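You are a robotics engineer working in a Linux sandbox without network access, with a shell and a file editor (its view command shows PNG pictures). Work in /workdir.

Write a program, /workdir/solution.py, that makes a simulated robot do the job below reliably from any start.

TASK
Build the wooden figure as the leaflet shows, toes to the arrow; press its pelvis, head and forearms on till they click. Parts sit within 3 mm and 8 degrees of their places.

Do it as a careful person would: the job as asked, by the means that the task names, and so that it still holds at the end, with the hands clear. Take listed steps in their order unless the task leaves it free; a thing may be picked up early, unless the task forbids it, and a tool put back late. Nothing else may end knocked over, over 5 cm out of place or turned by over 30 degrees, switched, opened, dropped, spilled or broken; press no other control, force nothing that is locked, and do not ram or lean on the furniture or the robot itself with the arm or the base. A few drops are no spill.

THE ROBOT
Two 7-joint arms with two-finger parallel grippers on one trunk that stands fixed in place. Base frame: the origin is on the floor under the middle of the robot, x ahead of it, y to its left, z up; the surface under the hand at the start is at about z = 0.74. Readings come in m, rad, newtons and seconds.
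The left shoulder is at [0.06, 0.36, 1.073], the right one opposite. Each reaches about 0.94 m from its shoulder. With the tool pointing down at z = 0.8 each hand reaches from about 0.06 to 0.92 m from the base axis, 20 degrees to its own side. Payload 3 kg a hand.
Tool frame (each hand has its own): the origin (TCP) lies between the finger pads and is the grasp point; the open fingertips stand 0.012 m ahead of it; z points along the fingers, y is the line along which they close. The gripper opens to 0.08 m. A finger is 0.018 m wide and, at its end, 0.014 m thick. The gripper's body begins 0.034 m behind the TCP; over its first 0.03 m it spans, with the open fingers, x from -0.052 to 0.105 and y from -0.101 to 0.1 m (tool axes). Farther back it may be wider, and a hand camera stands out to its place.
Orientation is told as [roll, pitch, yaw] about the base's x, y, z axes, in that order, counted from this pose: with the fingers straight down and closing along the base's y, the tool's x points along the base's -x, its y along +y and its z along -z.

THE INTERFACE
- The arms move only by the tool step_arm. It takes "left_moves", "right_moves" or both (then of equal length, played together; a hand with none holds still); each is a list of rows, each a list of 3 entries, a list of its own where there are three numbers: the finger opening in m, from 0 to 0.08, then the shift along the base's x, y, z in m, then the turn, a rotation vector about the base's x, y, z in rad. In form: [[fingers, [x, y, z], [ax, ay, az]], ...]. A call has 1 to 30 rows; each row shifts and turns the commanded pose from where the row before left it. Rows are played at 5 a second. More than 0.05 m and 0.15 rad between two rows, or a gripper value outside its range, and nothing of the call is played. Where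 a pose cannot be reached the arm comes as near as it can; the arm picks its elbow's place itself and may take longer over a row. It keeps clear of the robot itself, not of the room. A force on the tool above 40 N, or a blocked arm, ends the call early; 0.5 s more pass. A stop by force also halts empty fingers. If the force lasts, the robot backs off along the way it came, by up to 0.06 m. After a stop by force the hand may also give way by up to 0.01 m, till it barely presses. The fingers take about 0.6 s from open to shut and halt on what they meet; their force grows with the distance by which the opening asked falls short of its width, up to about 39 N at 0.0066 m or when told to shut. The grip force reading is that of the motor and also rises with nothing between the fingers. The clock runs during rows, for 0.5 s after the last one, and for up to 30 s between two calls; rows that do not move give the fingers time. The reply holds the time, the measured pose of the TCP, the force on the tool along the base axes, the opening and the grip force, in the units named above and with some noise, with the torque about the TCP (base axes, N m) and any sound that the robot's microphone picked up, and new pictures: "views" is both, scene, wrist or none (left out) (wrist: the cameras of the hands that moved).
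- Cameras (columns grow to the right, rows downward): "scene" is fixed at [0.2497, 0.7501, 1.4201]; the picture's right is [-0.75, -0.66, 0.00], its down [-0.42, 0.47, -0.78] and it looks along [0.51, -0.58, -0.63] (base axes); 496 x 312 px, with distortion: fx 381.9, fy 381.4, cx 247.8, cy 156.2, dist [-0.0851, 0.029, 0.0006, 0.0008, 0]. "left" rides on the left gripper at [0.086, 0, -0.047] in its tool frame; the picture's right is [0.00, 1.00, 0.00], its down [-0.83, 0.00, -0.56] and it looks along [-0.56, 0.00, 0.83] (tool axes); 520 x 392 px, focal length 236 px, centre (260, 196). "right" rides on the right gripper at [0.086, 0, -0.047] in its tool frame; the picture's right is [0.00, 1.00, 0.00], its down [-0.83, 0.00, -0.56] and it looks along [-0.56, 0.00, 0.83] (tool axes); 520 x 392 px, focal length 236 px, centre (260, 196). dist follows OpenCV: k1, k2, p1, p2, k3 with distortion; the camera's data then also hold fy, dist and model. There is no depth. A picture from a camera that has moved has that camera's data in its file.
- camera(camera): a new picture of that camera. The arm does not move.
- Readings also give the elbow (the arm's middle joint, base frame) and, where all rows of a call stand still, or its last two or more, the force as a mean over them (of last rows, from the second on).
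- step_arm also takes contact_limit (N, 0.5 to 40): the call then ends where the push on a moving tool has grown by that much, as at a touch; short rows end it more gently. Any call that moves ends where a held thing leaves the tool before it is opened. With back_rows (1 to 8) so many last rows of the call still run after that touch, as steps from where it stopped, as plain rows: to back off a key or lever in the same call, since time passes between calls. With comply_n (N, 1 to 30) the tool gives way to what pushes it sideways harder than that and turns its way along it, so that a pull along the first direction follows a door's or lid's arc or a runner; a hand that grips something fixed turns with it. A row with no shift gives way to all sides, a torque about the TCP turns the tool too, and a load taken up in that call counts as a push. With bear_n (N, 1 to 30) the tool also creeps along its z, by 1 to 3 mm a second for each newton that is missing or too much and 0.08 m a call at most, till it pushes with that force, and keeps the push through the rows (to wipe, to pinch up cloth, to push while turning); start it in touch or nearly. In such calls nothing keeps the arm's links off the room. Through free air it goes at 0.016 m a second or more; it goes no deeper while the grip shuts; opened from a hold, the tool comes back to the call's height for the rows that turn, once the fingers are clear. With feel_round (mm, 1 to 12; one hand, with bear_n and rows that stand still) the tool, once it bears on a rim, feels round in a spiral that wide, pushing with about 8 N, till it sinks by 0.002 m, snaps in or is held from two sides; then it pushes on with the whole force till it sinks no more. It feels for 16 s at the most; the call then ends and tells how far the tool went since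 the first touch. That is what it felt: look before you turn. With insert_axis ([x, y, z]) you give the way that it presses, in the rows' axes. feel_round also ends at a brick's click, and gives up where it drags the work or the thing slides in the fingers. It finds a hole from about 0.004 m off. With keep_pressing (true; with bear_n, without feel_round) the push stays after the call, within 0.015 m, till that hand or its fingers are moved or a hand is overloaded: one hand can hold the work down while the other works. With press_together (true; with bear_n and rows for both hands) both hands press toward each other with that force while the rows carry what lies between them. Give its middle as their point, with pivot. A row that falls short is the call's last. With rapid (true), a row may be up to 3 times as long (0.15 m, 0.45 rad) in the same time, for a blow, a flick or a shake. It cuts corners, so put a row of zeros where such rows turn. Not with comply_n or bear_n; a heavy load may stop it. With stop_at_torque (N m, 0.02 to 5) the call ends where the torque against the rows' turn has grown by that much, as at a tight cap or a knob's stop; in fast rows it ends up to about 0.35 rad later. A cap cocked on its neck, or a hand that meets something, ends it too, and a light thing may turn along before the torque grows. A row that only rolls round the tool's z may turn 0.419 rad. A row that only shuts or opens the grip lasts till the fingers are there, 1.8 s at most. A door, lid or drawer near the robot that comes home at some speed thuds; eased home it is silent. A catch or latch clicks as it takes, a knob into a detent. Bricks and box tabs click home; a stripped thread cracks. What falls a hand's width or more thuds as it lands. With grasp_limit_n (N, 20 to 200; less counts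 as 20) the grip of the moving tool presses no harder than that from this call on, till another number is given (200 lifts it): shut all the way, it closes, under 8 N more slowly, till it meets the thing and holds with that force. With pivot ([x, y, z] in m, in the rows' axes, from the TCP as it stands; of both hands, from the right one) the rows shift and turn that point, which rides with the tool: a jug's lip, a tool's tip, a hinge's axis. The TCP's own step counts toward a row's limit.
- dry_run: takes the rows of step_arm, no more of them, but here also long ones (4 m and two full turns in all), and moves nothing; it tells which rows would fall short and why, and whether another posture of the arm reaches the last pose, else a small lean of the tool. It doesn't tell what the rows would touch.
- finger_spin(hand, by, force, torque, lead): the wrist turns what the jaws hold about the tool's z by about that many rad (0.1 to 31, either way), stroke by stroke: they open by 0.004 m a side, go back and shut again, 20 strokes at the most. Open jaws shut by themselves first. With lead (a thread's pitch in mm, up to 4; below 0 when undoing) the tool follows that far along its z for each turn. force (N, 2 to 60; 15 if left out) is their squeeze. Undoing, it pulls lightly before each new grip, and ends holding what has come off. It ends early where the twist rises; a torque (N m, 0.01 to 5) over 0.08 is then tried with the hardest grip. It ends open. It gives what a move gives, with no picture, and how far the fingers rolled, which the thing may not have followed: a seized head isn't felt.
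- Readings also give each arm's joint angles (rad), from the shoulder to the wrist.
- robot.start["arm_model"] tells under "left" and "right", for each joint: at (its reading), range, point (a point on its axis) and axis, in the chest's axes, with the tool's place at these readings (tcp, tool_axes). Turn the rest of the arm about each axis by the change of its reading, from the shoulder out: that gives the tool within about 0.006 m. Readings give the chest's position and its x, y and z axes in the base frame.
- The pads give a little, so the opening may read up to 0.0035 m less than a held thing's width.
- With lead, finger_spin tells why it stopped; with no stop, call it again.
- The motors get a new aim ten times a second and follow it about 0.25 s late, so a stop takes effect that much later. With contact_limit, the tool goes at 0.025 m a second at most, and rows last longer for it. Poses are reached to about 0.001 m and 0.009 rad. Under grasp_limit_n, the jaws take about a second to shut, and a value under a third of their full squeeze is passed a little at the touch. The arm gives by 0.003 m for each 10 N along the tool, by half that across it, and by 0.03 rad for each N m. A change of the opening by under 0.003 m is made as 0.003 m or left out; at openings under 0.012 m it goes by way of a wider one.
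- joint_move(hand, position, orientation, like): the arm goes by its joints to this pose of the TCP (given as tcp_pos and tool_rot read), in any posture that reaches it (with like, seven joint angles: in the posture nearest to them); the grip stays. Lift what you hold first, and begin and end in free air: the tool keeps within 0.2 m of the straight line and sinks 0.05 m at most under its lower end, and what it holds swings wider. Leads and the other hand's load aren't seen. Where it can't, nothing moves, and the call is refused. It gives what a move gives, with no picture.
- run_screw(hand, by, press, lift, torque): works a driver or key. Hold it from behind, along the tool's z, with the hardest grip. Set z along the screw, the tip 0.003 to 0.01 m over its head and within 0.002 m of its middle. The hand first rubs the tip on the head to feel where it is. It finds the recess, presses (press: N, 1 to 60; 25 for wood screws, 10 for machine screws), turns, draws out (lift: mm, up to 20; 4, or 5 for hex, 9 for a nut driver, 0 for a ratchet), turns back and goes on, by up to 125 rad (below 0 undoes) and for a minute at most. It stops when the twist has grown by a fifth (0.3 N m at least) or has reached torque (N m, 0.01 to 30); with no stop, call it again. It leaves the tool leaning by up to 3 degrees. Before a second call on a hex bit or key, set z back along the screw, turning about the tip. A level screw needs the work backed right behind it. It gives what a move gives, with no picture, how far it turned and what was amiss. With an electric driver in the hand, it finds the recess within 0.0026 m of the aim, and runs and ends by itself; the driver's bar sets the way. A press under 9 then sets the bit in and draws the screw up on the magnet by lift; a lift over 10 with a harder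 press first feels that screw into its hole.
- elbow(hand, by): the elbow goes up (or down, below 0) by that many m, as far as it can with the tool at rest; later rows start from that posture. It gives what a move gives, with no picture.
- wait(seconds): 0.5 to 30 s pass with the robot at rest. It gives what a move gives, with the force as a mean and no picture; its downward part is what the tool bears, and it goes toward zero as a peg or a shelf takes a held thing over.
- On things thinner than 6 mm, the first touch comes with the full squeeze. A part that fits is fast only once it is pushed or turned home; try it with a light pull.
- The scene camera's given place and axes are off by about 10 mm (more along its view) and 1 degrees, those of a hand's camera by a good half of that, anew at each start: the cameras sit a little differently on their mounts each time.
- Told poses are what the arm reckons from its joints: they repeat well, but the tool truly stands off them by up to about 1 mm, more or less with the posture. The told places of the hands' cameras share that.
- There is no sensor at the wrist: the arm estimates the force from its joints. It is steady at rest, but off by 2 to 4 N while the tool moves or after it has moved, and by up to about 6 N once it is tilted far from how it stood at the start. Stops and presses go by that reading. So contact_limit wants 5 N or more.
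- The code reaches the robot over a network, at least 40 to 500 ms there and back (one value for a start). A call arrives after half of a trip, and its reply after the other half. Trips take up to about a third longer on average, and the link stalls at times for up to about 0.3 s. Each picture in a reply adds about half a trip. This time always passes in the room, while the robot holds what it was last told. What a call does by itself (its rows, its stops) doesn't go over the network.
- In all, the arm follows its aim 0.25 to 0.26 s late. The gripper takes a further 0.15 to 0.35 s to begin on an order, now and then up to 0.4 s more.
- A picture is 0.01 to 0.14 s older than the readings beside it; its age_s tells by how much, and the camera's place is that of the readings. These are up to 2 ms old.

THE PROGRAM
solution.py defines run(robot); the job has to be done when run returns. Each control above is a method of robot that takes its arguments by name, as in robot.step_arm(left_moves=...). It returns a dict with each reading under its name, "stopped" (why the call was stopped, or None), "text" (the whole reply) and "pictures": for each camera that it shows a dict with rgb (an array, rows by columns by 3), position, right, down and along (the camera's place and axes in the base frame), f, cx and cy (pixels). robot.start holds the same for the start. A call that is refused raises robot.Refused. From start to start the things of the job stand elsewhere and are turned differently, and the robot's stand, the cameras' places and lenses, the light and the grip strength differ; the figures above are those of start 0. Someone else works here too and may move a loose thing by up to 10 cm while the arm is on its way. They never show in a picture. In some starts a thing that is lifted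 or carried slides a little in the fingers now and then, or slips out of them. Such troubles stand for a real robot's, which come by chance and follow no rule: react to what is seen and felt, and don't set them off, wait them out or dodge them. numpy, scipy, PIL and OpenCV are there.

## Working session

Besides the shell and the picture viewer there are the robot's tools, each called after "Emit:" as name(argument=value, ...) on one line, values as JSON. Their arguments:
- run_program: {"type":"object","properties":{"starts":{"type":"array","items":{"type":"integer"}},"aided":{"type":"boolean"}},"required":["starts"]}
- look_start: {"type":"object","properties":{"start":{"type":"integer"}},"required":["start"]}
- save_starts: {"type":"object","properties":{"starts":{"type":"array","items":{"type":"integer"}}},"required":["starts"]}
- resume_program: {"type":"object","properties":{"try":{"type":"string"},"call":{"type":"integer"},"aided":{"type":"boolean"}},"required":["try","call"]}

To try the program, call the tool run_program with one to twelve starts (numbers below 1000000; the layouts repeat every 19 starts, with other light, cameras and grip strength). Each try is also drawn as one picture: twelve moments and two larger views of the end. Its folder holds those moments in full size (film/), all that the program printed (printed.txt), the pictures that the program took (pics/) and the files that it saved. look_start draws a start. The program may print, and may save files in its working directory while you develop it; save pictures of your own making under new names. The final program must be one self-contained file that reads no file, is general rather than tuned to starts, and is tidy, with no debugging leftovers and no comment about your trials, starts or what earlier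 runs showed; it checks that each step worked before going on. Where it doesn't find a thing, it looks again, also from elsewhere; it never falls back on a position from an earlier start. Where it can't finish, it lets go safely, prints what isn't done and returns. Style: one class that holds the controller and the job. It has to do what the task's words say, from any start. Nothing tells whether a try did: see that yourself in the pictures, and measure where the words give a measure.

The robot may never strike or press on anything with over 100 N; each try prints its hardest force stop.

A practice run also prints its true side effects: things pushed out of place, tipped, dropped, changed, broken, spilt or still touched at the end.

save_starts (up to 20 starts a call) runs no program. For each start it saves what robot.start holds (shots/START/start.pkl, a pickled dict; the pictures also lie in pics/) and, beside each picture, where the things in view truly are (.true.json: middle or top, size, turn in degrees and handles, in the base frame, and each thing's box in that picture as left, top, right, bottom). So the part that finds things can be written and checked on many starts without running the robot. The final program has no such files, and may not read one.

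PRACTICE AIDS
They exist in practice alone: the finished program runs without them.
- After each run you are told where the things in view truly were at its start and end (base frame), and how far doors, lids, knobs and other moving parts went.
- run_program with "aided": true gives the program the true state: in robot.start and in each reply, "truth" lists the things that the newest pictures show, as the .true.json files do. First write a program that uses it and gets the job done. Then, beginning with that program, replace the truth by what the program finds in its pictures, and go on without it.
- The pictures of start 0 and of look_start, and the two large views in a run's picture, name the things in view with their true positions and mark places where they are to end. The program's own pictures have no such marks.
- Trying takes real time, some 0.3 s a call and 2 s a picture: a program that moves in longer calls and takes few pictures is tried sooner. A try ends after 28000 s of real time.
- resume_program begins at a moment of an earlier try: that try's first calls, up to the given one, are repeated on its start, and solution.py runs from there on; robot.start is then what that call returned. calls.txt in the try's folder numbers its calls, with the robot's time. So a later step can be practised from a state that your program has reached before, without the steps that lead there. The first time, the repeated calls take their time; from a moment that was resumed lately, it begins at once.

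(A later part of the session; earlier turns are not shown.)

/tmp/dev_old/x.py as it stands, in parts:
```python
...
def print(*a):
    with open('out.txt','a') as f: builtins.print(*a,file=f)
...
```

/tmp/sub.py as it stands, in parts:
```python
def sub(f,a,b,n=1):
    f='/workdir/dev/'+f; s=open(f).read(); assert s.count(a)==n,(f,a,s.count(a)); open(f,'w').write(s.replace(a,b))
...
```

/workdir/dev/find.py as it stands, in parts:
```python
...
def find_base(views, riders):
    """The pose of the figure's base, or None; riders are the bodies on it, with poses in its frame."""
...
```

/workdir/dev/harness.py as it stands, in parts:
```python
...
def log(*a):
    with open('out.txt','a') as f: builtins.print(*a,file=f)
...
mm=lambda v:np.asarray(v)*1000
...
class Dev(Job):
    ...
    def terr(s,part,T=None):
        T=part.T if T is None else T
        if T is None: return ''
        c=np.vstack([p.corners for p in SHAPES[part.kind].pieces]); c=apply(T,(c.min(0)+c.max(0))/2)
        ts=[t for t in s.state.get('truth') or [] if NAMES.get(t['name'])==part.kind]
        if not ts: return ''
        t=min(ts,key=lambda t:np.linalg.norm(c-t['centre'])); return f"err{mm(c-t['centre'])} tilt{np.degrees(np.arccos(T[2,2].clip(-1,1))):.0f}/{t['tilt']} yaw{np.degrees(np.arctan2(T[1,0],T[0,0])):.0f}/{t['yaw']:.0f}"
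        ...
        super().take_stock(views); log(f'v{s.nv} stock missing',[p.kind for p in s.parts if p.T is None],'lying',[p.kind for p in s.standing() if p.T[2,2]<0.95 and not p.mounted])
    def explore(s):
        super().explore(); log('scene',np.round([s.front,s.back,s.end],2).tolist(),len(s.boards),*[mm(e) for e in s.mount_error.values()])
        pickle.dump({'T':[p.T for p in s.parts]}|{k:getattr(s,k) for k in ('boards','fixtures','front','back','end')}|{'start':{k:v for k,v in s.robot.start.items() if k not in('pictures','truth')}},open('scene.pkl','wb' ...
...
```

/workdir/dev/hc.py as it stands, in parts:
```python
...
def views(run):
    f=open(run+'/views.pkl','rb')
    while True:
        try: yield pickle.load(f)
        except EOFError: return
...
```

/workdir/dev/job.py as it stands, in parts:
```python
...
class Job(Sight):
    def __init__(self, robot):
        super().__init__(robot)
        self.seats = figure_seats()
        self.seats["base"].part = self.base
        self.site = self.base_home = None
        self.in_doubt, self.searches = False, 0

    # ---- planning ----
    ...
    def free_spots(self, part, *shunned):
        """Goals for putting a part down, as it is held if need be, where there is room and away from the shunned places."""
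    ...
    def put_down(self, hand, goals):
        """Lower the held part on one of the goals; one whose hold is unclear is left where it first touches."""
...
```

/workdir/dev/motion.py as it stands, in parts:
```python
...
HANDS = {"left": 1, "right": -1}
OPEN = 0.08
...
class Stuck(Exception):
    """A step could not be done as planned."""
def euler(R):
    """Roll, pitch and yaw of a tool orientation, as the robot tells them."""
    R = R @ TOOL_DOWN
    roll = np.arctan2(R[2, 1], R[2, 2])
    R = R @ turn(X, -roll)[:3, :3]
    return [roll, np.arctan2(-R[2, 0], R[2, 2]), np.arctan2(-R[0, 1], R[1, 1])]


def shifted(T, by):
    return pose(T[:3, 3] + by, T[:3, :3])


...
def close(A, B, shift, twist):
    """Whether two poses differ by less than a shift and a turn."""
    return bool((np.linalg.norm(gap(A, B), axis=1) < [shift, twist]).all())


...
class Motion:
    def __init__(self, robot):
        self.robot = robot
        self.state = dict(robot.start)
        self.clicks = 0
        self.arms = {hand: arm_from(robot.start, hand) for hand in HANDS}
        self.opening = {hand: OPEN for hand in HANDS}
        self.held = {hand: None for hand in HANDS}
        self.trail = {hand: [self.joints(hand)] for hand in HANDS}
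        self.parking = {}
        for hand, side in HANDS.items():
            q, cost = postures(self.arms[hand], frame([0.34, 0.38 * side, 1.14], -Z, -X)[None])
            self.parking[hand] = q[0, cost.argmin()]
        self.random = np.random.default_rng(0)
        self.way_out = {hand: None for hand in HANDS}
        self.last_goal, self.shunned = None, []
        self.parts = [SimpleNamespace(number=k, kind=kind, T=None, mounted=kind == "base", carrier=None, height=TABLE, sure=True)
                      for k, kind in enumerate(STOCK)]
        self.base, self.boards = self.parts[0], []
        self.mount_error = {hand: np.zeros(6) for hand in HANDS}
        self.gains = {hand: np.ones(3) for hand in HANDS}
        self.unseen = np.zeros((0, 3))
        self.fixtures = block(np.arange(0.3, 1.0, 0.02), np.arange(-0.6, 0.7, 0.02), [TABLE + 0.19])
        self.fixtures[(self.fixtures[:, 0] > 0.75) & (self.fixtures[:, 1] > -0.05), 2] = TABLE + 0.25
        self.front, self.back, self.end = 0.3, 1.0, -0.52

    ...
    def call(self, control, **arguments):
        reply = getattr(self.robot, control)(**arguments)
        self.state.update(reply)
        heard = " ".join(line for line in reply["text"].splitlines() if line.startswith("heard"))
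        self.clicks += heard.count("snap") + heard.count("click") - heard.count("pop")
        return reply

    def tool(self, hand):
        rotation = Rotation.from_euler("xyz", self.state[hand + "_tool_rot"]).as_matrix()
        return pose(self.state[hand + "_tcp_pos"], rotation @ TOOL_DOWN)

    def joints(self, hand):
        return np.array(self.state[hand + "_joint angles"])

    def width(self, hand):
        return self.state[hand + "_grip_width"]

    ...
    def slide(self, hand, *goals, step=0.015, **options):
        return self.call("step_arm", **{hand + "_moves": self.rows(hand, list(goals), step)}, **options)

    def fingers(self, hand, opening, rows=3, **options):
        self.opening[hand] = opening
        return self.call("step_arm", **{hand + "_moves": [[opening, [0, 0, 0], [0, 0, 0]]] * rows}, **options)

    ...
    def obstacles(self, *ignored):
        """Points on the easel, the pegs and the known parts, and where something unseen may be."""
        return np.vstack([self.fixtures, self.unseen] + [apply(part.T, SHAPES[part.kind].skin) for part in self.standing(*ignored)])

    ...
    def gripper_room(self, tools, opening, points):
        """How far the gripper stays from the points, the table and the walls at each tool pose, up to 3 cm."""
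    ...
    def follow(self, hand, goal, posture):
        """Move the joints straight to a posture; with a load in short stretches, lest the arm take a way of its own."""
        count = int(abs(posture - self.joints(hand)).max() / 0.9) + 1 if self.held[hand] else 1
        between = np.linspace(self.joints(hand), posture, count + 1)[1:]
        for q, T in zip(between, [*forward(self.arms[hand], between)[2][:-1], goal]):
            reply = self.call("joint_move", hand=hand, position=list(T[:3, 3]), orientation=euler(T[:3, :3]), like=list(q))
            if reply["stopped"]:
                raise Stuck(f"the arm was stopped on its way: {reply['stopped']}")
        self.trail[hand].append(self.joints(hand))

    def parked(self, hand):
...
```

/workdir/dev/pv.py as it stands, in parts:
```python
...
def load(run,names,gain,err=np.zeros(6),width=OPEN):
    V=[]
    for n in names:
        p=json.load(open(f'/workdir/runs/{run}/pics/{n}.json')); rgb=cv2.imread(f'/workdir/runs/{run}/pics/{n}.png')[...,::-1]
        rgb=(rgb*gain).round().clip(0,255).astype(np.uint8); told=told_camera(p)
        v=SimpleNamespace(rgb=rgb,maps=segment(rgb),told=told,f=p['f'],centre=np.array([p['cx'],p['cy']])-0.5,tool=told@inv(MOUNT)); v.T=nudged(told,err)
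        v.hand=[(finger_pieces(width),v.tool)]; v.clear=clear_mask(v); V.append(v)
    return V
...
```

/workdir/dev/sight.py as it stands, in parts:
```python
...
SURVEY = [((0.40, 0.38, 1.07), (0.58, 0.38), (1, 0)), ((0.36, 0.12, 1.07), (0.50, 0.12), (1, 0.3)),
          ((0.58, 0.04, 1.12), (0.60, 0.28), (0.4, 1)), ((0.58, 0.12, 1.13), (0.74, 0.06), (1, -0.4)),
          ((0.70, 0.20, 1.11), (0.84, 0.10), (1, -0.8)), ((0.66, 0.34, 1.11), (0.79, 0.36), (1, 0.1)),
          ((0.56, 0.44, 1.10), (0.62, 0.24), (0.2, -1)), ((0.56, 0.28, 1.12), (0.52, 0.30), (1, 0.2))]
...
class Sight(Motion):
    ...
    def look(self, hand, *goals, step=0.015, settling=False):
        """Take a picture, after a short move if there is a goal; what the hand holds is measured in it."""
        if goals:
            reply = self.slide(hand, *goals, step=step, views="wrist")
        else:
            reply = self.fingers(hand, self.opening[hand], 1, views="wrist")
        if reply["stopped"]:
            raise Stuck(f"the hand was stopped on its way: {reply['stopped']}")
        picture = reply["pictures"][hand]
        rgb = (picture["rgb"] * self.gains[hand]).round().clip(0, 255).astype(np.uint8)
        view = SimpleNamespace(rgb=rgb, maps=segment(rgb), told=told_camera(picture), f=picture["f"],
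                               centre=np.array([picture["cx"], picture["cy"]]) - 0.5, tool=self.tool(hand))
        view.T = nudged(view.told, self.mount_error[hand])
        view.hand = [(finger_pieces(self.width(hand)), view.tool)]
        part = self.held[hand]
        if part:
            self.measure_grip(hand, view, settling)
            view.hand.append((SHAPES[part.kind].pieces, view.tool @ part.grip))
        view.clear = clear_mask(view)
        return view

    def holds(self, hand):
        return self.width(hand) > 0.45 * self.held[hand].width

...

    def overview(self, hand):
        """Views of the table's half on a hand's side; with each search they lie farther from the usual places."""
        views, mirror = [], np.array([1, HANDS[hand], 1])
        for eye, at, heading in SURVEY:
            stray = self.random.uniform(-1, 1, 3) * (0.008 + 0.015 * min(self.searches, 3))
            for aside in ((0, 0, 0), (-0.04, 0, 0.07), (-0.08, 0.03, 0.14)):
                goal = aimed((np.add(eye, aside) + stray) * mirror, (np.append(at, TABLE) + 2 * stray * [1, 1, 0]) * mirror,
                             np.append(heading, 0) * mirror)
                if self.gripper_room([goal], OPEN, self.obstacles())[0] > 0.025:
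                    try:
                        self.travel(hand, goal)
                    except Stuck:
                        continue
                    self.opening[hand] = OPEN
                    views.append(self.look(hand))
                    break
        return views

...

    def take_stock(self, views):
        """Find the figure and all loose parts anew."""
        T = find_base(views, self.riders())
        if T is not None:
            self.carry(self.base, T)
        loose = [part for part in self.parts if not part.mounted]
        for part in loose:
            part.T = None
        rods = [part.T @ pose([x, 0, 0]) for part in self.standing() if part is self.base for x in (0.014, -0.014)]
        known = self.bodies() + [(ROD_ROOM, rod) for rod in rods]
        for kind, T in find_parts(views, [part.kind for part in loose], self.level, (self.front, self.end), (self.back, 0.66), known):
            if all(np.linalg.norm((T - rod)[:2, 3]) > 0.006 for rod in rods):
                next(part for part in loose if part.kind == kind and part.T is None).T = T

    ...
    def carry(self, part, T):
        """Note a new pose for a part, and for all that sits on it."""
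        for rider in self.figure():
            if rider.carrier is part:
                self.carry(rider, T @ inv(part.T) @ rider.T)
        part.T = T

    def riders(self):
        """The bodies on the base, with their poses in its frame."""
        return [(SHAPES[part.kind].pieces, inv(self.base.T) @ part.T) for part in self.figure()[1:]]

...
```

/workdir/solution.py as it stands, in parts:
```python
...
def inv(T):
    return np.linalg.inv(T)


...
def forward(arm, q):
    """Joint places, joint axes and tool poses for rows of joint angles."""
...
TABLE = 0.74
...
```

```bash
cd /workdir/dev; export OPENBLAS_NUM_THREADS=1; mkdir -p bak15; cp find.py sight.py motion.py job.py bak15/; python3 - <<'E'
from sub import *
sub('motion.py','''            reply = self.call("joint_move", hand=hand, position=list(T[:3, 3]), orientation=euler(T[:3, :3]), like=list(q))
            if reply["stopped"]:
                raise Stuck(f"the arm was stopped on its way: {reply['stopped']}")
        self.trail[hand].append(self.joints(hand))
''','''            start = self.joints(hand)
            self.heed(hand, start, self.call("joint_move", hand=hand, position=list(T[:3, 3]), orientation=euler(T[:3, :3]), like=list(q)))
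        self.trail[hand].append(self.joints(hand))

    def heed(self, hand, start, reply):
        """Give up if a move through free air was stopped; after a knock the hand backs off, and all places are in doubt."""
        if reply["stopped"] and "held thing" in reply["stopped"]:
            raise Stuck(f"something has slipped out of the {hand} hand")
        if reply["stopped"]:
            self.in_doubt, self.base.sure = True, False
            if self.way_out[hand] is None:
                self.back_off(hand, start)
            raise Stuck(f"the {hand} arm has met something on its way")

    def back_off(self, hand, start):
        """Draw a hand gently back the way that it came from a posture and, if there is room, up over the base's rods."""
        track = forward(self.arms[hand], np.linspace(self.joints(hand), start, 60))[2]
        *_, back = itertools.takewhile(lambda T: close(track[0], T, 0.06, 0.5), track)
        back = self.tool(hand) @ inv(track[0]) @ back
        rising = [shifted(back, rise * Z) for rise in np.linspace(0, max(TABLE + 0.26 - back[2, 3], 0), 8)]
        free = self.gripper_room(rising, self.width(hand), self.obstacles()).min() > 0.003
        self.slide(hand, back, rising[-1] if free else back, contact_limit=15)
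''')
sub('sight.py','''        if goals:
            reply = self.slide(hand, *goals, step=step, views="wrist")
        else:
            reply = self.fingers(hand, self.opening[hand], 1, views="wrist")
        if reply["stopped"]:
            raise Stuck(f"the hand was stopped on its way: {reply['stopped']}")
''','''        start = self.joints(hand)
        if goals:
            reply = self.slide(hand, *goals, step=step, views="wrist")
        else:
            reply = self.fingers(hand, self.opening[hand], 1, views="wrist")
        self.heed(hand, start, reply)
''')
sub('sight.py','''    def overview(self, hand):''','''    def overview(self, hand, survey=SURVEY):''')
sub('sight.py','''        for eye, at, heading in SURVEY:''','''        for eye, at, heading in survey:''')
sub('sight.py','''                    self.opening[hand] = OPEN
                    views.append''','''                    self.opening[hand] = 0.0 if self.held[hand] else OPEN
                    views.append''')
sub('sight.py','''    def take_stock(self, views):
        """Find the figure and all loose parts anew."""
        T = find_base(views, self.riders())
        if T is not None:
            self.carry(self.base, T)
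''','''    def locate_base(self, views):
        T = find_base(views, self.riders())
        if T is not None:
            self.carry(self.base, T)
            self.base.sure = True

    def seek_base(self, hand):
        """Look for the base from over its last known place; the hand keeps what it holds."""
        x, y = self.base.T[:2, 3] * [1, HANDS[hand]]
        self.locate_base(self.overview(hand, [((x - 0.02, y + aside, 1.13), (x + 0.06, y), (1, 0)) for aside in (0.1, -0.03)]))

    def take_stock(self, views):
        """Find the figure and all loose parts anew."""
        self.locate_base(views)
''')
sub('job.py','''            if part:
                self.put_down(hand, self.free_spots(part))

''','''            if part:
                if not self.base.sure and part is not self.base:
                    self.seek_base(hand)
                self.put_down(hand, self.free_spots(part))

''')
sub('job.py','''        self.in_doubt, self.searches = False, 0
''','')
sub('motion.py','''        self.unseen = np.zeros((0, 3))
''','''        self.unseen, self.in_doubt, self.searches = np.zeros((0, 3)), False, 0
''')
sub('harness.py','''    def explore(s):''','''    def seek_base(s,h):
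        g=s.base.T; super().seek_base(h); log(f'   v{s.nv-1} seek base sure={s.base.sure} d{mm(s.base.T[:3,3]-g[:3,3])}',s.terr(s.base))
    def explore(s):''')
E
cat build.py | head -60; cp stub.txt ../solution.py; echo 5 > last.txt
```

```text
"""merges the dev modules into one self-contained file: build.py [OUT]"""
import re,sys
D='/workdir/dev/'
HEAD='''"""Builds the wooden figure of the leaflet.

The hand cameras are calibrated on the table's grain. A small pixel classifier tells wood, holes, steel and the base
from the rest, and the parts' shapes are fitted to its outlines: on the table, in the fingers and on the figure. The
base is stood between the arms with its arrow toward the robot. Then each part is fetched, threaded on its pin, pressed
home if it clicks, and looked at once more. Lengths are in m unless a comment says mm.
"""
import base64
import functools
import io
import itertools
import lzma
from types import SimpleNamespace

import cv2
import numpy as np
from scipy import ndimage
from scipy.optimize import least_squares, linear_sum_assignment
from scipy.sparse.csgraph import dijkstra
from scipy.spatial import ConvexHull, cKDTree
from scipy.spatial.transform import Rotation
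'''
TITLES={'kin':'poses and arm kinematics','shapes':'shapes','motion':'tool poses','net':'the pixel classifier','vision':'cameras and outlines','find':'finding things','sight':'','job':'the plan of the figure'}
top,methods=[],[]
for m,title in TITLES.items():
    s=re.sub(r'^(from \S+ import .*|import .*|# ----)\n','',open(D+m+'.py').read(),flags=re.M)
    s=re.sub(r'class Stuck\(Exception\):\n.*\n\n\n','',s).replace('Stuck','RuntimeError')
    parts=re.split(r'^class \w+(?:\(\w+\))?:\n',s,flags=re.M)
    body=parts[0].strip('\n')
    top.append((f'# ---- {title} ----\n\n'+'\n'*body.startswith(('def ','@')) if title else '')+body)
    methods+=[p.strip('\n') for p in parts[1:]]
init=re.match(r'    def __init__\(self, robot\):\n        super\(\).__init__\(robot\)\n(.*?\n)\n',methods[2],flags=re.S)
methods[2]=methods[2][init.end():]
methods[0]=methods[0].replace('\n\n    # ---- moving ----','\n'+init.group(1)+'\n    # ---- moving ----',1)
cls='class FigureBuilder:\n    """The controller and the job. A step that can\'t go on as planned raises RuntimeError and is tried anew."""\n\n'+'\n\n'.join(methods)
w=open(D+'weights.py').read()
out=HEAD+'\n'+'\n\n\n'.join(top+[cls,'def run(robot):\n    FigureBuilder(robot).build()','# The pixel classifier: its channels at full, half and smaller scales, and its packed weights.\n'+w])
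out=re.sub(r'\n{4,}','\n\n\n',out)
open(sys.argv[1] if len(sys.argv)>1 else '/workdir/solution.py','w').write(out); compile(out,'s','exec'); print(out.count('\n'),len(out),max(map(len,out.split('\n'))))
```

Emit:
run_program(starts=[152,126,107,134,150,153], aided=true)

```text
start 152: the program ran to its end; ended at 365 s after 156 calls; force stops 0; side effects: none; picture: runs/054_start152/film.png
truly, at the start (base frame, m): figure base middle [0.881, 0.034, 0.832], turned -132.0 degrees; figure foot middle [0.578, 0.256, 0.747], turned -45.0 degrees; figure shin middle [0.674, 0.22, 0.769], turned -12.0 degrees; knee ball middle [0.665, 0.416, 0.747], turned -174.0 degrees; figure thigh middle [0.743, 0.311, 0.777], turned -125.0 degrees; figure foot middle [0.611, 0.089, 0.747], turned -109.0 degrees; figure shin middle [0.706, 0.111, 0.769], turned 148.0 degrees; knee ball middle [0.621, 0.188, 0.747], turned 153.0 degrees; figure thigh middle [0.677, 0.172, 0.769], turned 14.0 degrees; waist ball middle [0.818, 0.184, 0.748], turned -92.0 degrees; figure chest middle [0.565, -0.15, 0.77], turned 105.0 degrees; figure neck middle [0.532, -0.368, 0.746], turned 135.0 degrees; upper arm middle [0.715, 0.067, 0.77], turned 77.0 degrees; upper arm middle [0.754, -0.165, 0.778], turned 93.0 degrees; figure pelvis middle [0.556, -0.045, 0.75], turned 45.0 degrees; figure head middle [0.639, -0.383, 0.753], turned -5.0 degrees
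truly, at the end (base frame, m): figure base middle [0.603, -0.001, 0.832], turned -90.0 degrees; figure foot middle [0.59, -0.015, 0.769], turned -90.0 degrees; figure shin middle [0.674, 0.22, 0.769], turned -12.0 degrees; knee ball middle [0.665, 0.416, 0.747], turned -174.0 degrees; figure thigh middle [0.743, 0.311, 0.777], turned -125.0 degrees; figure foot middle [0.59, 0.012, 0.769], turned -88.0 degrees; figure shin middle [0.706, 0.111, 0.769], turned 148.0 degrees; knee ball middle [0.621, 0.188, 0.747], turned 153.0 degrees; figure thigh middle [0.677, 0.172, 0.769], turned 14.0 degrees; waist ball middle [0.818, 0.184, 0.748], turned -92.0 degrees; figure chest middle [0.565, -0.15, 0.77], turned 105.0 degrees; figure neck middle [0.532, -0.368, 0.746], turned 135.0 degrees; upper arm middle [0.715, 0.067, 0.77], turned 77.0 degrees; upper arm middle [0.754, -0.165, 0.778], turned 93.0 degrees; figure pelvis middle [0.775, -0.423, 0.75], turned 0.0 degrees; figure head middle [0.639, -0.383, 0.753], turned -5.0 degrees
The figure is built.
done 156 58 365.0

start 126: the program ran to its end; ended at 497 s after 209 calls; force stops 0; side effects: none; picture: runs/054_start126/film.png
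truly, at the start (base frame, m): figure base middle [0.719, 0.022, 0.832], turned 176.0 degrees; figure foot middle [0.643, 0.231, 0.747], turned 7.0 degrees; figure shin middle [0.845, 0.032, 0.769], turned -146.0 degrees; knee ball middle [0.723, 0.131, 0.747], turned 161.0 degrees; figure thigh middle [0.639, 0.166, 0.769], turned 137.0 degrees; figure foot middle [0.773, 0.436, 0.747], turned 20.0 degrees; figure shin middle [0.533, 0.235, 0.769], turned 154.0 degrees; knee ball middle [0.598, 0.301, 0.747], turned -24.0 degrees; figure thigh middle [0.61, 0.063, 0.769], turned 98.0 degrees; waist ball middle [0.665, -0.423, 0.748], turned -64.0 degrees; figure chest middle [0.861, -0.041, 0.77], turned 12.0 degrees; figure neck middle [0.568, -0.019, 0.746], turned 50.0 degrees; upper arm middle [0.747, -0.242, 0.778], turned 153.0 degrees; upper arm middle [0.864, -0.15, 0.77], turned 46.0 degrees; figure pelvis middle [0.784, -0.461, 0.75], turned 112.0 degrees; figure head middle [0.62, -0.12, 0.753], turned 157.0 degrees
truly, at the end (base frame, m): figure base middle [0.604, 0.001, 0.832], turned -90.0 degrees; figure foot middle [0.592, -0.014, 0.769], turned -85.0 degrees; figure shin middle [0.845, 0.032, 0.769], turned -146.0 degrees; knee ball middle [0.723, 0.131, 0.747], turned 161.0 degrees; figure thigh middle [0.639, 0.166, 0.769], turned 137.0 degrees; figure foot middle [0.592, 0.014, 0.769], turned -90.0 degrees; figure shin middle [0.533, 0.235, 0.769], turned 154.0 degrees; knee ball middle [0.598, 0.301, 0.747], turned -24.0 degrees; figure thigh middle [0.789, 0.18, 0.769], turned 61.0 degrees; waist ball middle [0.665, -0.423, 0.748], turned -64.0 degrees; figure chest middle [0.533, -0.151, 0.77], turned 90.0 degrees; figure neck middle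 [0.534, -0.224, 0.746], turned 49.0 degrees; upper arm middle [0.747, -0.242, 0.778], turned 153.0 degrees; upper arm middle [0.864, -0.15, 0.77], turned 46.0 degrees; figure pelvis middle [0.784, -0.461, 0.75], turned 112.0 degrees; figure head middle [0.62, -0.12, 0.753], turned 157.0 degrees
The figure is built.
done 209 78 497.4

start 107: the program ran to its end; ended at 587 s after 209 calls; force stops 0; side effects: none; picture: runs/054_start107/film.png
truly, at the start (base frame, m): figure base middle [0.719, 0.022, 0.832], turned 176.0 degrees; figure foot middle [0.643, 0.231, 0.747], turned 7.0 degrees; figure shin middle [0.845, 0.032, 0.769], turned -146.0 degrees; knee ball middle [0.723, 0.131, 0.747], turned 161.0 degrees; figure thigh middle [0.639, 0.166, 0.769], turned 137.0 degrees; figure foot middle [0.773, 0.436, 0.747], turned 20.0 degrees; figure shin middle [0.533, 0.235, 0.769], turned 154.0 degrees; knee ball middle [0.598, 0.301, 0.747], turned -24.0 degrees; figure thigh middle [0.61, 0.063, 0.769], turned 98.0 degrees; waist ball middle [0.665, -0.423, 0.748], turned -64.0 degrees; figure chest middle [0.861, -0.041, 0.77], turned 12.0 degrees; figure neck middle [0.568, -0.019, 0.746], turned 50.0 degrees; upper arm middle [0.747, -0.242, 0.778], turned 153.0 degrees; upper arm middle [0.864, -0.15, 0.77], turned 46.0 degrees; figure pelvis middle [0.784, -0.461, 0.75], turned 112.0 degrees; figure head middle [0.62, -0.12, 0.753], turned 157.0 degrees
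truly, at the end (base frame, m): figure base middle [0.603, -0.001, 0.832], turned -90.0 degrees; figure foot middle [0.591, -0.015, 0.769], turned -87.0 degrees; figure shin middle [0.845, 0.032, 0.769], turned -146.0 degrees; knee ball middle [0.723, 0.131, 0.747], turned 161.0 degrees; figure thigh middle [0.639, 0.166, 0.769], turned 137.0 degrees; figure foot middle [0.591, 0.013, 0.769], turned -89.0 degrees; figure shin middle [0.533, 0.235, 0.769], turned 154.0 degrees; knee ball middle [0.598, 0.301, 0.747], turned -24.0 degrees; figure thigh middle [0.789, 0.181, 0.769], turned 139.0 degrees; waist ball middle [0.665, -0.423, 0.748], turned -64.0 degrees; figure chest middle [0.535, -0.151, 0.77], turned 90.0 degrees; figure neck middle [0.535, -0.224, 0.746], turned 31.0 degrees; upper arm middle [0.747, -0.242, 0.778], turned 153.0 degrees; upper arm middle [0.864, -0.15, 0.77], turned 46.0 degrees; figure pelvis middle [0.784, -0.461, 0.75], turned 112.0 degrees; figure head middle [0.62, -0.12, 0.753], turned 157.0 degrees
The figure is built.
done 209 76 586.8

start 134: the program ran to its end; ended at 514 s after 207 calls; force stops 0; side effects: none; picture: runs/054_start134/film.png
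truly, at the start (base frame, m): figure base middle [0.707, -0.007, 0.832], turned 35.0 degrees; figure foot middle [0.653, 0.289, 0.747], turned 134.0 degrees; figure shin middle [0.577, 0.423, 0.769], turned -162.0 degrees; knee ball middle [0.545, 0.099, 0.747], turned 70.0 degrees; figure thigh middle [0.661, 0.219, 0.769], turned -121.0 degrees; figure foot middle [0.525, 0.405, 0.747], turned 173.0 degrees; figure shin middle [0.602, 0.267, 0.769], turned -85.0 degrees; knee ball middle [0.754, 0.299, 0.755], turned 138.0 degrees; figure thigh middle [0.874, 0.119, 0.75], turned -167.0 degrees; waist ball middle [0.576, -0.41, 0.748], turned -165.0 degrees; figure chest middle [0.586, -0.248, 0.77], turned -169.0 degrees; figure neck middle [0.765, -0.376, 0.754], turned -69.0 degrees; upper arm middle [0.547, 0.041, 0.77], turned 152.0 degrees; upper arm middle [0.614, -0.133, 0.77], turned 143.0 degrees; figure pelvis middle [0.885, -0.051, 0.75], turned 87.0 degrees; figure head middle [0.562, -0.056, 0.753], turned -140.0 degrees
truly, at the end (base frame, m): figure base middle [0.663, 0.0, 0.832], turned -90.0 degrees; figure foot middle [0.651, -0.015, 0.769], turned -86.0 degrees; figure shin middle [0.577, 0.423, 0.769], turned -162.0 degrees; knee ball middle [0.545, 0.099, 0.747], turned 70.0 degrees; figure thigh middle [0.661, 0.219, 0.769], turned -118.0 degrees; figure foot middle [0.651, 0.014, 0.769], turned -90.0 degrees; figure shin middle [0.602, 0.267, 0.769], turned -85.0 degrees; knee ball middle [0.754, 0.299, 0.755], turned 138.0 degrees; figure thigh middle [0.774, 0.183, 0.758], turned -167.0 degrees; waist ball middle [0.576, -0.41, 0.748], turned -165.0 degrees; figure chest middle [0.586, -0.248, 0.77], turned -169.0 degrees; figure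 neck middle [0.765, -0.376, 0.754], turned -69.0 degrees; upper arm middle [0.547, 0.041, 0.77], turned 152.0 degrees; upper arm middle [0.614, -0.133, 0.77], turned 143.0 degrees; figure pelvis middle [0.637, -0.479, 0.75], turned -91.0 degrees; figure head middle [0.562, -0.056, 0.753], turned -140.0 degrees
The figure is built.
done 207 78 513.8

start 150: the program ran to its end; ended at 315 s after 129 calls; force stops 0; side effects: none; picture: runs/054_start150/film.png
truly, at the start (base frame, m): figure base middle [0.563, -0.082, 0.832], turned -117.0 degrees; figure foot middle [0.785, -0.003, 0.747], turned 180.0 degrees; figure shin middle [0.492, 0.08, 0.769], turned 90.0 degrees; knee ball middle [0.758, 0.285, 0.747], turned -110.0 degrees; figure thigh middle [0.72, 0.331, 0.769], turned -169.0 degrees; figure foot middle [0.772, 0.096, 0.747], turned -174.0 degrees; figure shin middle [0.539, 0.328, 0.769], turned 119.0 degrees; knee ball middle [0.477, 0.151, 0.747], turned -142.0 degrees; figure thigh middle [0.537, 0.164, 0.777], turned 176.0 degrees; waist ball middle [0.721, -0.095, 0.748], turned -151.0 degrees; figure chest middle [0.682, -0.492, 0.77], turned -170.0 degrees; figure neck middle [0.755, -0.326, 0.754], turned -106.0 degrees; upper arm middle [0.698, -0.021, 0.77], turned 21.0 degrees; upper arm middle [0.94, -0.361, 0.77], turned 34.0 degrees; figure pelvis middle [0.531, -0.252, 0.753], turned 66.0 degrees; figure head middle [0.836, -0.159, 0.753], turned 147.0 degrees
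truly, at the end (base frame, m): figure base middle [0.605, -0.001, 0.832], turned -90.0 degrees; figure foot middle [0.592, -0.015, 0.769], turned -88.0 degrees; figure shin middle [0.492, 0.08, 0.769], turned 90.0 degrees; knee ball middle [0.758, 0.285, 0.747], turned -110.0 degrees; figure thigh middle [0.72, 0.331, 0.769], turned -169.0 degrees; figure foot middle [0.592, 0.013, 0.769], turned -91.0 degrees; figure shin middle [0.539, 0.328, 0.769], turned 119.0 degrees; knee ball middle [0.477, 0.151, 0.747], turned -142.0 degrees; figure thigh middle [0.537, 0.164, 0.777], turned 176.0 degrees; waist ball middle [0.721, -0.095, 0.748], turned -151.0 degrees; figure chest middle [0.682, -0.492, 0.77], turned -170.0 degrees; figure neck middle [0.755, -0.326, 0.754], turned -106.0 degrees; upper arm middle [0.698, -0.021, 0.77], turned 21.0 degrees; upper arm middle [0.94, -0.361, 0.77], turned 34.0 degrees; figure pelvis middle [0.531, -0.252, 0.753], turned 66.0 degrees; figure head middle [0.836, -0.159, 0.753], turned 147.0 degrees
The figure is built.
done 129 46 314.9

start 153: the program ran to its end; ended at 474 s after 200 calls; force stops 0; side effects: none; picture: runs/054_start153/film.png
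truly, at the start (base frame, m): figure base middle [0.707, -0.007, 0.832], turned 35.0 degrees; figure foot middle [0.653, 0.289, 0.747], turned 134.0 degrees; figure shin middle [0.577, 0.423, 0.769], turned -162.0 degrees; knee ball middle [0.545, 0.099, 0.747], turned 70.0 degrees; figure thigh middle [0.661, 0.219, 0.769], turned -121.0 degrees; figure foot middle [0.525, 0.405, 0.747], turned 173.0 degrees; figure shin middle [0.602, 0.267, 0.769], turned -85.0 degrees; knee ball middle [0.754, 0.299, 0.755], turned 138.0 degrees; figure thigh middle [0.874, 0.119, 0.75], turned -167.0 degrees; waist ball middle [0.576, -0.41, 0.748], turned -165.0 degrees; figure chest middle [0.586, -0.248, 0.77], turned -169.0 degrees; figure neck middle [0.765, -0.376, 0.754], turned -69.0 degrees; upper arm middle [0.547, 0.041, 0.77], turned 152.0 degrees; upper arm middle [0.614, -0.133, 0.77], turned 143.0 degrees; figure pelvis middle [0.885, -0.051, 0.75], turned 87.0 degrees; figure head middle [0.562, -0.056, 0.753], turned -140.0 degrees
truly, at the end (base frame, m): figure base middle [0.666, 0.001, 0.832], turned -90.0 degrees; figure foot middle [0.653, -0.014, 0.769], turned -86.0 degrees; figure shin middle [0.577, 0.423, 0.769], turned -162.0 degrees; knee ball middle [0.545, 0.099, 0.747], turned 70.0 degrees; figure thigh middle [0.661, 0.219, 0.769], turned -121.0 degrees; figure foot middle [0.653, 0.014, 0.769], turned -91.0 degrees; figure shin middle [0.602, 0.267, 0.769], turned -85.0 degrees; knee ball middle [0.754, 0.299, 0.755], turned 138.0 degrees; figure thigh middle [0.546, 0.169, 0.75], turned -121.0 degrees; waist ball middle [0.576, -0.41, 0.748], turned -165.0 degrees; figure chest middle [0.586, -0.248, 0.77], turned -169.0 degrees;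 figure neck middle [0.765, -0.376, 0.754], turned -69.0 degrees; upper arm middle [0.547, 0.041, 0.77], turned 152.0 degrees; upper arm middle [0.614, -0.133, 0.77], turned 143.0 degrees; figure pelvis middle [0.635, -0.48, 0.75], turned -90.0 degrees; figure head middle [0.562, -0.056, 0.753], turned -140.0 degrees
The figure is built.
done 200 76 474.1
```

```bash
cd /workdir; for f in runs/054*/out.txt; do echo $f; grep -E "STUCK|seek|Error|passed|stock|grip base|put base" $f | cut -c1-170; done; grep -h "the held thing" runs/0[45]*/joints.pkl -a -o | sort | uniq -c; python3 - <<'E'
import glob,pickle,re,collections
c=collections.Counter()
for f in glob.glob('/workdir/runs/0[2345]*/joints.pkl'):
    with open(f,'rb') as h:
        while True:
            try: d=pickle.load(h)
            except Exception: break
            for l in d.get('text','').split('\n'):
                if l.startswith('stop'): c[re.sub(r'[\d.]+','N',re.sub('left |right ','',l))[:150]]+=1
for k,v in c.most_common(): print(v,k)
E
```

```text
runs/054_start107/out.txt
v16 stock missing [] lying ['pelvis', 'head']
c82 grip base left at[719.1  22.2 739.6] tilt0 w32+16 cost0.1
   v36 grip base d[-0.2  0.8  1.4] a[-0.2  0.4  0. ] sh0.98/445 err[ 0.6 -1.1 -1.1] tilt0/0 yaw176/176
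   v37 grip base d[-0.1 -1.  -0.5] a[ 0.  -0.2 -0.1] sh0.98/445 err[ 1.2 -0.2 -0.7] tilt0/0 yaw-90/-90
   put base at[603.7  -1.3 739.6] z1.00 sh0.99/373
runs/054_start126/out.txt
v16 stock missing [] lying ['pelvis', 'head']
c82 grip base left at[719.   22.  739.8] tilt0 w32+16 cost0.1
   v36 grip base d[-0.2 -0.5  1. ] a[-0.  0. -0.] sh0.98/450 err[-0.3 -0.6 -1.6] tilt0/0 yaw177/176
   put base at[604.    0.2 739.2] z1.00 sh1.00/376
runs/054_start134/out.txt
v16 stock missing [] lying ['pelvis', 'head', 'thigh']
c34 grip base right at[707.8  -6.5 740. ] tilt0 w32+16 cost0.2
!! STUCK the base is not where it was @ lose
v34 stock missing [] lying ['pelvis', 'head', 'thigh']
!! STUCK the fingers met something on their way to the thigh @ grip
c112 grip base left at[632.   49.9 739.2] tilt0 w32+16 cost0.1
   v50 grip base d[-0.6  0.4  1. ] a[ 0.1  0.  -0. ] sh0.94/425 err[ 0.4  0.6 -1.9] tilt0/0 yaw37/37
   v51 grip base d[-0.3 -0.5 -0.5] a[-0.2 -0.1  0.1] sh0.86/422 err[-0.5 -0.1 -1. ] tilt0/0 yaw-90/-90
   put base at[662.4  -0.3 738.9] z1.00 sh0.99/375
runs/054_start150/out.txt
v16 stock missing [] lying ['pelvis', 'head']
c34 grip base right at[563.  -81.3 739.6] tilt0 w32+16 cost0.0
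   v18 grip base d[0.2 0.3 0.6] a[ 0.1  0.2 -0. ] sh1.00/448 err[ 0.2  0.2 -0.1] tilt0/0 yaw-117/-117
   put base at[604.3  -0.4 740.1] z1.00 sh0.99/369
runs/054_start152/out.txt
v16 stock missing [] lying ['pelvis', 'head']
c64 grip base left at[880.7  34.5 739.1] tilt27 w32+16 cost0.6
   v30 grip base d[-0.7  0.1  1.4] a[-0.  -0.3  0.1] sh0.92/441 err[ 0.5 -0.2 -2.4] tilt0/0 yaw-131/-132
   put base at[603.2  -0.8 738.4] z1.00 sh0.97/446
runs/054_start153/out.txt
v16 stock missing [] lying ['pelvis', 'head', 'thigh']
c34 grip base right at[707.1  -7.  739.9] tilt0 w32+16 cost0.2
!! STUCK the base is not where it was @ lose
v34 stock missing [] lying ['pelvis', 'head', 'thigh']
c106 grip base left at[671.   32.5 740.1] tilt0 w32+16 cost0.1
   v49 grip base d[0.1 0.  0.6] a[-0.2 -0.1 -0. ] sh0.95/431 err[-0.7 -0.4 -1.7] tilt0/0 yaw-90/-90
   put base at[666.1   0.  739.1] z1.00 sh0.97/358
     16 the held thing
838 stops so far: N, the hardest at N N
340 stopped in row N (hand): the force on the tool changed by as much as was asked; the commanded pose now lies on the row's line, as far along as the too
126 stops so far: N
14 stopped (hand): the held thing the tool; the commanded pose is now the measured one
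11 stopped in row N (hand): the held thing the tool; the commanded pose is now the measured one
4 stopped in row N (hand): the force on the tool passed its limit at N N (the readings are from after the stop); the commanded pose is now the measured 
2 stopped in row N (hand): the arm was blocked (forearm on something outside); the commanded pose is now the measured one
```

```bash
cd /workdir; echo "054_start152 2" > dev/resume.txt; echo 3 > dev/last.txt
```

```text
(no output)
```

Emit:
resume_program(try="050_start152", call=81, aided=true)

```text
start 152: the program ran to its end; ended at 430 s after 91 calls; force stops 1, the hardest at 40 N; side effects: none; picture: runs/055_start152/film.png
truly, at the start (base frame, m): figure base middle [0.881, 0.034, 0.832], turned -132.0 degrees; figure foot middle [0.578, 0.256, 0.747], turned -45.0 degrees; figure shin middle [0.674, 0.22, 0.769], turned -12.0 degrees; knee ball middle [0.665, 0.416, 0.747], turned -174.0 degrees; figure thigh middle [0.743, 0.311, 0.777], turned -125.0 degrees; figure foot middle [0.611, 0.089, 0.747], turned -109.0 degrees; figure shin middle [0.706, 0.111, 0.769], turned 148.0 degrees; knee ball middle [0.621, 0.188, 0.747], turned 153.0 degrees; figure thigh middle [0.677, 0.172, 0.769], turned 14.0 degrees; waist ball middle [0.818, 0.184, 0.748], turned -92.0 degrees; figure chest middle [0.565, -0.15, 0.77], turned 105.0 degrees; figure neck middle [0.532, -0.368, 0.746], turned 135.0 degrees; upper arm middle [0.715, 0.067, 0.77], turned 77.0 degrees; upper arm middle [0.754, -0.165, 0.778], turned 93.0 degrees; figure pelvis middle [0.556, -0.045, 0.75], turned 45.0 degrees; figure head middle [0.639, -0.383, 0.753], turned -5.0 degrees
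truly, at the end (base frame, m): figure base middle [0.604, -0.001, 0.832], turned -90.0 degrees; figure foot middle [0.592, 0.013, 0.769], turned -91.0 degrees; figure shin middle [0.674, 0.22, 0.769], turned -12.0 degrees; knee ball middle [0.665, 0.416, 0.747], turned -174.0 degrees; figure thigh middle [0.743, 0.311, 0.777], turned -125.0 degrees; figure foot middle [0.546, 0.164, 0.747], turned -90.0 degrees; figure shin middle [0.706, 0.111, 0.769], turned 148.0 degrees; knee ball middle [0.621, 0.188, 0.747], turned 153.0 degrees; figure thigh middle [0.677, 0.172, 0.769], turned 14.0 degrees; waist ball middle [0.818, 0.184, 0.748], turned -92.0 degrees; figure chest middle [0.565, -0.15, 0.77], turned 105.0 degrees; figure neck middle [0.532, -0.368, 0.746], turned 135.0 degrees; upper arm middle [0.715, 0.067, 0.77], turned 77.0 degrees; upper arm middle [0.754, -0.165, 0.778], turned 93.0 degrees; figure pelvis middle [0.774, -0.423, 0.75], turned 0.0 degrees; figure head middle [0.639, -0.383, 0.753], turned -5.0 degrees
The figure is built.
done 171 34 429.9
```

Emit:
resume_program(try="050_start152", call=83, aided=true)

```text
start 152: the program ran to its end; ended at 476 s after 117 calls; force stops 1, the hardest at 40 N; side effects: none; picture: runs/056_start152/film.png
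truly, at the start (base frame, m): figure base middle [0.881, 0.034, 0.832], turned -132.0 degrees; figure foot middle [0.578, 0.256, 0.747], turned -45.0 degrees; figure shin middle [0.674, 0.22, 0.769], turned -12.0 degrees; knee ball middle [0.665, 0.416, 0.747], turned -174.0 degrees; figure thigh middle [0.743, 0.311, 0.777], turned -125.0 degrees; figure foot middle [0.611, 0.089, 0.747], turned -109.0 degrees; figure shin middle [0.706, 0.111, 0.769], turned 148.0 degrees; knee ball middle [0.621, 0.188, 0.747], turned 153.0 degrees; figure thigh middle [0.677, 0.172, 0.769], turned 14.0 degrees; waist ball middle [0.818, 0.184, 0.748], turned -92.0 degrees; figure chest middle [0.565, -0.15, 0.77], turned 105.0 degrees; figure neck middle [0.532, -0.368, 0.746], turned 135.0 degrees; upper arm middle [0.715, 0.067, 0.77], turned 77.0 degrees; upper arm middle [0.754, -0.165, 0.778], turned 93.0 degrees; figure pelvis middle [0.556, -0.045, 0.75], turned 45.0 degrees; figure head middle [0.639, -0.383, 0.753], turned -5.0 degrees
truly, at the end (base frame, m): figure base middle [0.603, -0.001, 0.832], turned -90.0 degrees; figure foot middle [0.578, 0.256, 0.747], turned -45.0 degrees; figure shin middle [0.674, 0.22, 0.769], turned -12.0 degrees; knee ball middle [0.665, 0.416, 0.747], turned -174.0 degrees; figure thigh middle [0.743, 0.311, 0.777], turned -125.0 degrees; figure foot middle [0.591, 0.013, 0.769], turned -92.0 degrees; figure shin middle [0.706, 0.111, 0.769], turned 148.0 degrees; knee ball middle [0.621, 0.188, 0.747], turned 153.0 degrees; figure thigh middle [0.677, 0.172, 0.769], turned 14.0 degrees; waist ball middle [0.818, 0.184, 0.748], turned -92.0 degrees; figure chest middle [0.565, -0.15, 0.77], turned 105.0 degrees; figure neck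 middle [0.532, -0.368, 0.746], turned 135.0 degrees; upper arm middle [0.715, 0.067, 0.77], turned 77.0 degrees; upper arm middle [0.754, -0.165, 0.778], turned 93.0 degrees; figure pelvis middle [0.774, -0.423, 0.75], turned 0.0 degrees; figure head middle [0.639, -0.383, 0.753], turned -5.0 degrees
The figure is built.
done 197 46 475.6
```

```bash
cd /workdir; for f in runs/05[56]*/out.txt; do echo $f; cut -c1-190 $f | grep -v "over seat\|carrier" | head -32; done
```

```text
runs/055_start152/out.txt
== step 2 put the left foot on c80 t202.0 real0
c80 grip foot left at[557.9 165.5 739.6] tilt0 w18+16 cost1.0
   c81 joint_move lim=None stopped :  passed its limit at 40 N (the readings are from after the s [] l F[-7.3  5.8 11.1] p[599.4 177.  883.7]
   c82 step_arm lim=15 None [] l F[ 0.8  0.2 -1.6] p[ 619.8  158.9 1000.5]
!! STUCK the left arm has met something on its way @ heed
v16 stock missing [] lying ['pelvis', 'head']
c115 grip base left at[585.4  62.  738.8] tilt0 w32+16 cost0.1
   v18 grip base d[0.3 0.2 1.4] a[0.  0.1 0.1] sh0.99/445 err[ 0.9  0.8 -1.8] tilt0/0 yaw-90/-90
   put base at[604.2  -0.7 739.1] z1.00 sh1.00/385
c130 grip foot left at[587.2 265.4 740.5] tilt15 w18+16 cost1.2
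   v23 see foot d[ 0.2  0.4 -1.4] sh0.97/178 err[ 0.6  1.1 -0.4] tilt0/0 yaw-45/-45
   v29 sits foot True d[ 0.1  0.6 -0.7] sh0.63/63 w0.77 err[-0.3  0.8 -0.5] tilt0/0 yaw-147/-147
== step 3 turn the left foot to the arrow c150 t379.6 real138
   v31 foot angle 55.9 sh0.76/113 err[-0.2  0.6 -0.7] tilt0/0 yaw-146/-147
   nudge 55.9 -> 1.1
   v33 foot angle -0.6 sh0.71/129 err[ 0.5  0.5 -0.8] tilt0/0 yaw-90/-91
runs/056_start152/out.txt
== step 2 put the left foot on c80 t207.6 real0
c80 grip foot left at[557.9 165.5 739.6] tilt0 w18+16 cost1.0
   v1 see foot d[ 0.5 -0.7 -0.3] sh1.00/188 err[-0.   0.7 -0.2] tilt0/0 yaw-89/-90
   v4 weak base sh0.02/591
!! STUCK the base is not where it was @ lose
!! STUCK a pose is out of reach @ travel
   v6 seek base sure=True d[-18.4  62.9   0.5] err[-0.2  1.2 -1.1] tilt0/0 yaw-90/-90
   put foot at[555.7 278.1 739.7] z1.00 sh0.95/87
v26 stock missing [] lying ['pelvis', 'head']
c138 grip base left at[585.6  62.  738.5] tilt0 w32+16 cost0.1
   v28 grip base d[0.9 0.3 1.8] a[ 0.   0.3 -0.1] sh1.00/448 err[-0.2  1.  -2.4] tilt0/0 yaw-90/-90
   v30 grip base d[-0.1  0.1 -0.6] a[-0.   0.1  0. ] sh0.99/443 err[ 0.7  0.4 -2.2] tilt0/0 yaw-90/-90
   put base at[602.8  -0.7 739.2] z1.00 sh1.00/384
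c153 grip foot left at[555.8 278.1 740.1] tilt15 w18+16 cost1.6
   v33 see foot d[ 0.1  0.1 -0.8] sh0.96/188 err[ 0.2  1.  -0.3] tilt0/0 yaw-135/-135
   v35 grip foot d[-0.1  0.2  0.5] a[-0.  -0.1  0.1] sh0.94/82 err[ 0.1  0.3 -1.1] tilt0/0 yaw-155/-155
   c170 step_arm lim=None None ['heard: thud'] l F[-0.2  0.1  1.3] p[603.   13.1 899.9]
   v39 sits foot False d[ 0.1  0.6 -0.4] sh0.53/47 w0.74 err[-1.2  0.6 -0.1] tilt0/0 yaw-150/-155
   v41 sits foot True d[-0.  -0.2 -0.8] sh0.82/95 w0.89 err[-0.3  0.6  0.1] tilt0/0 yaw-153/-155
== step 3 turn the left foot to the arrow c176 t425.4 real161
   v43 foot angle 61.0 sh0.63/111 err[-0.6  0.3 -0.7] tilt0/0 yaw-152/-155
   nudge 61.0 -> 1.1
   v45 foot angle -1.1 sh0.46/123 err[-0.1  0.3 -0.9] tilt0/0 yaw-90/-92
```

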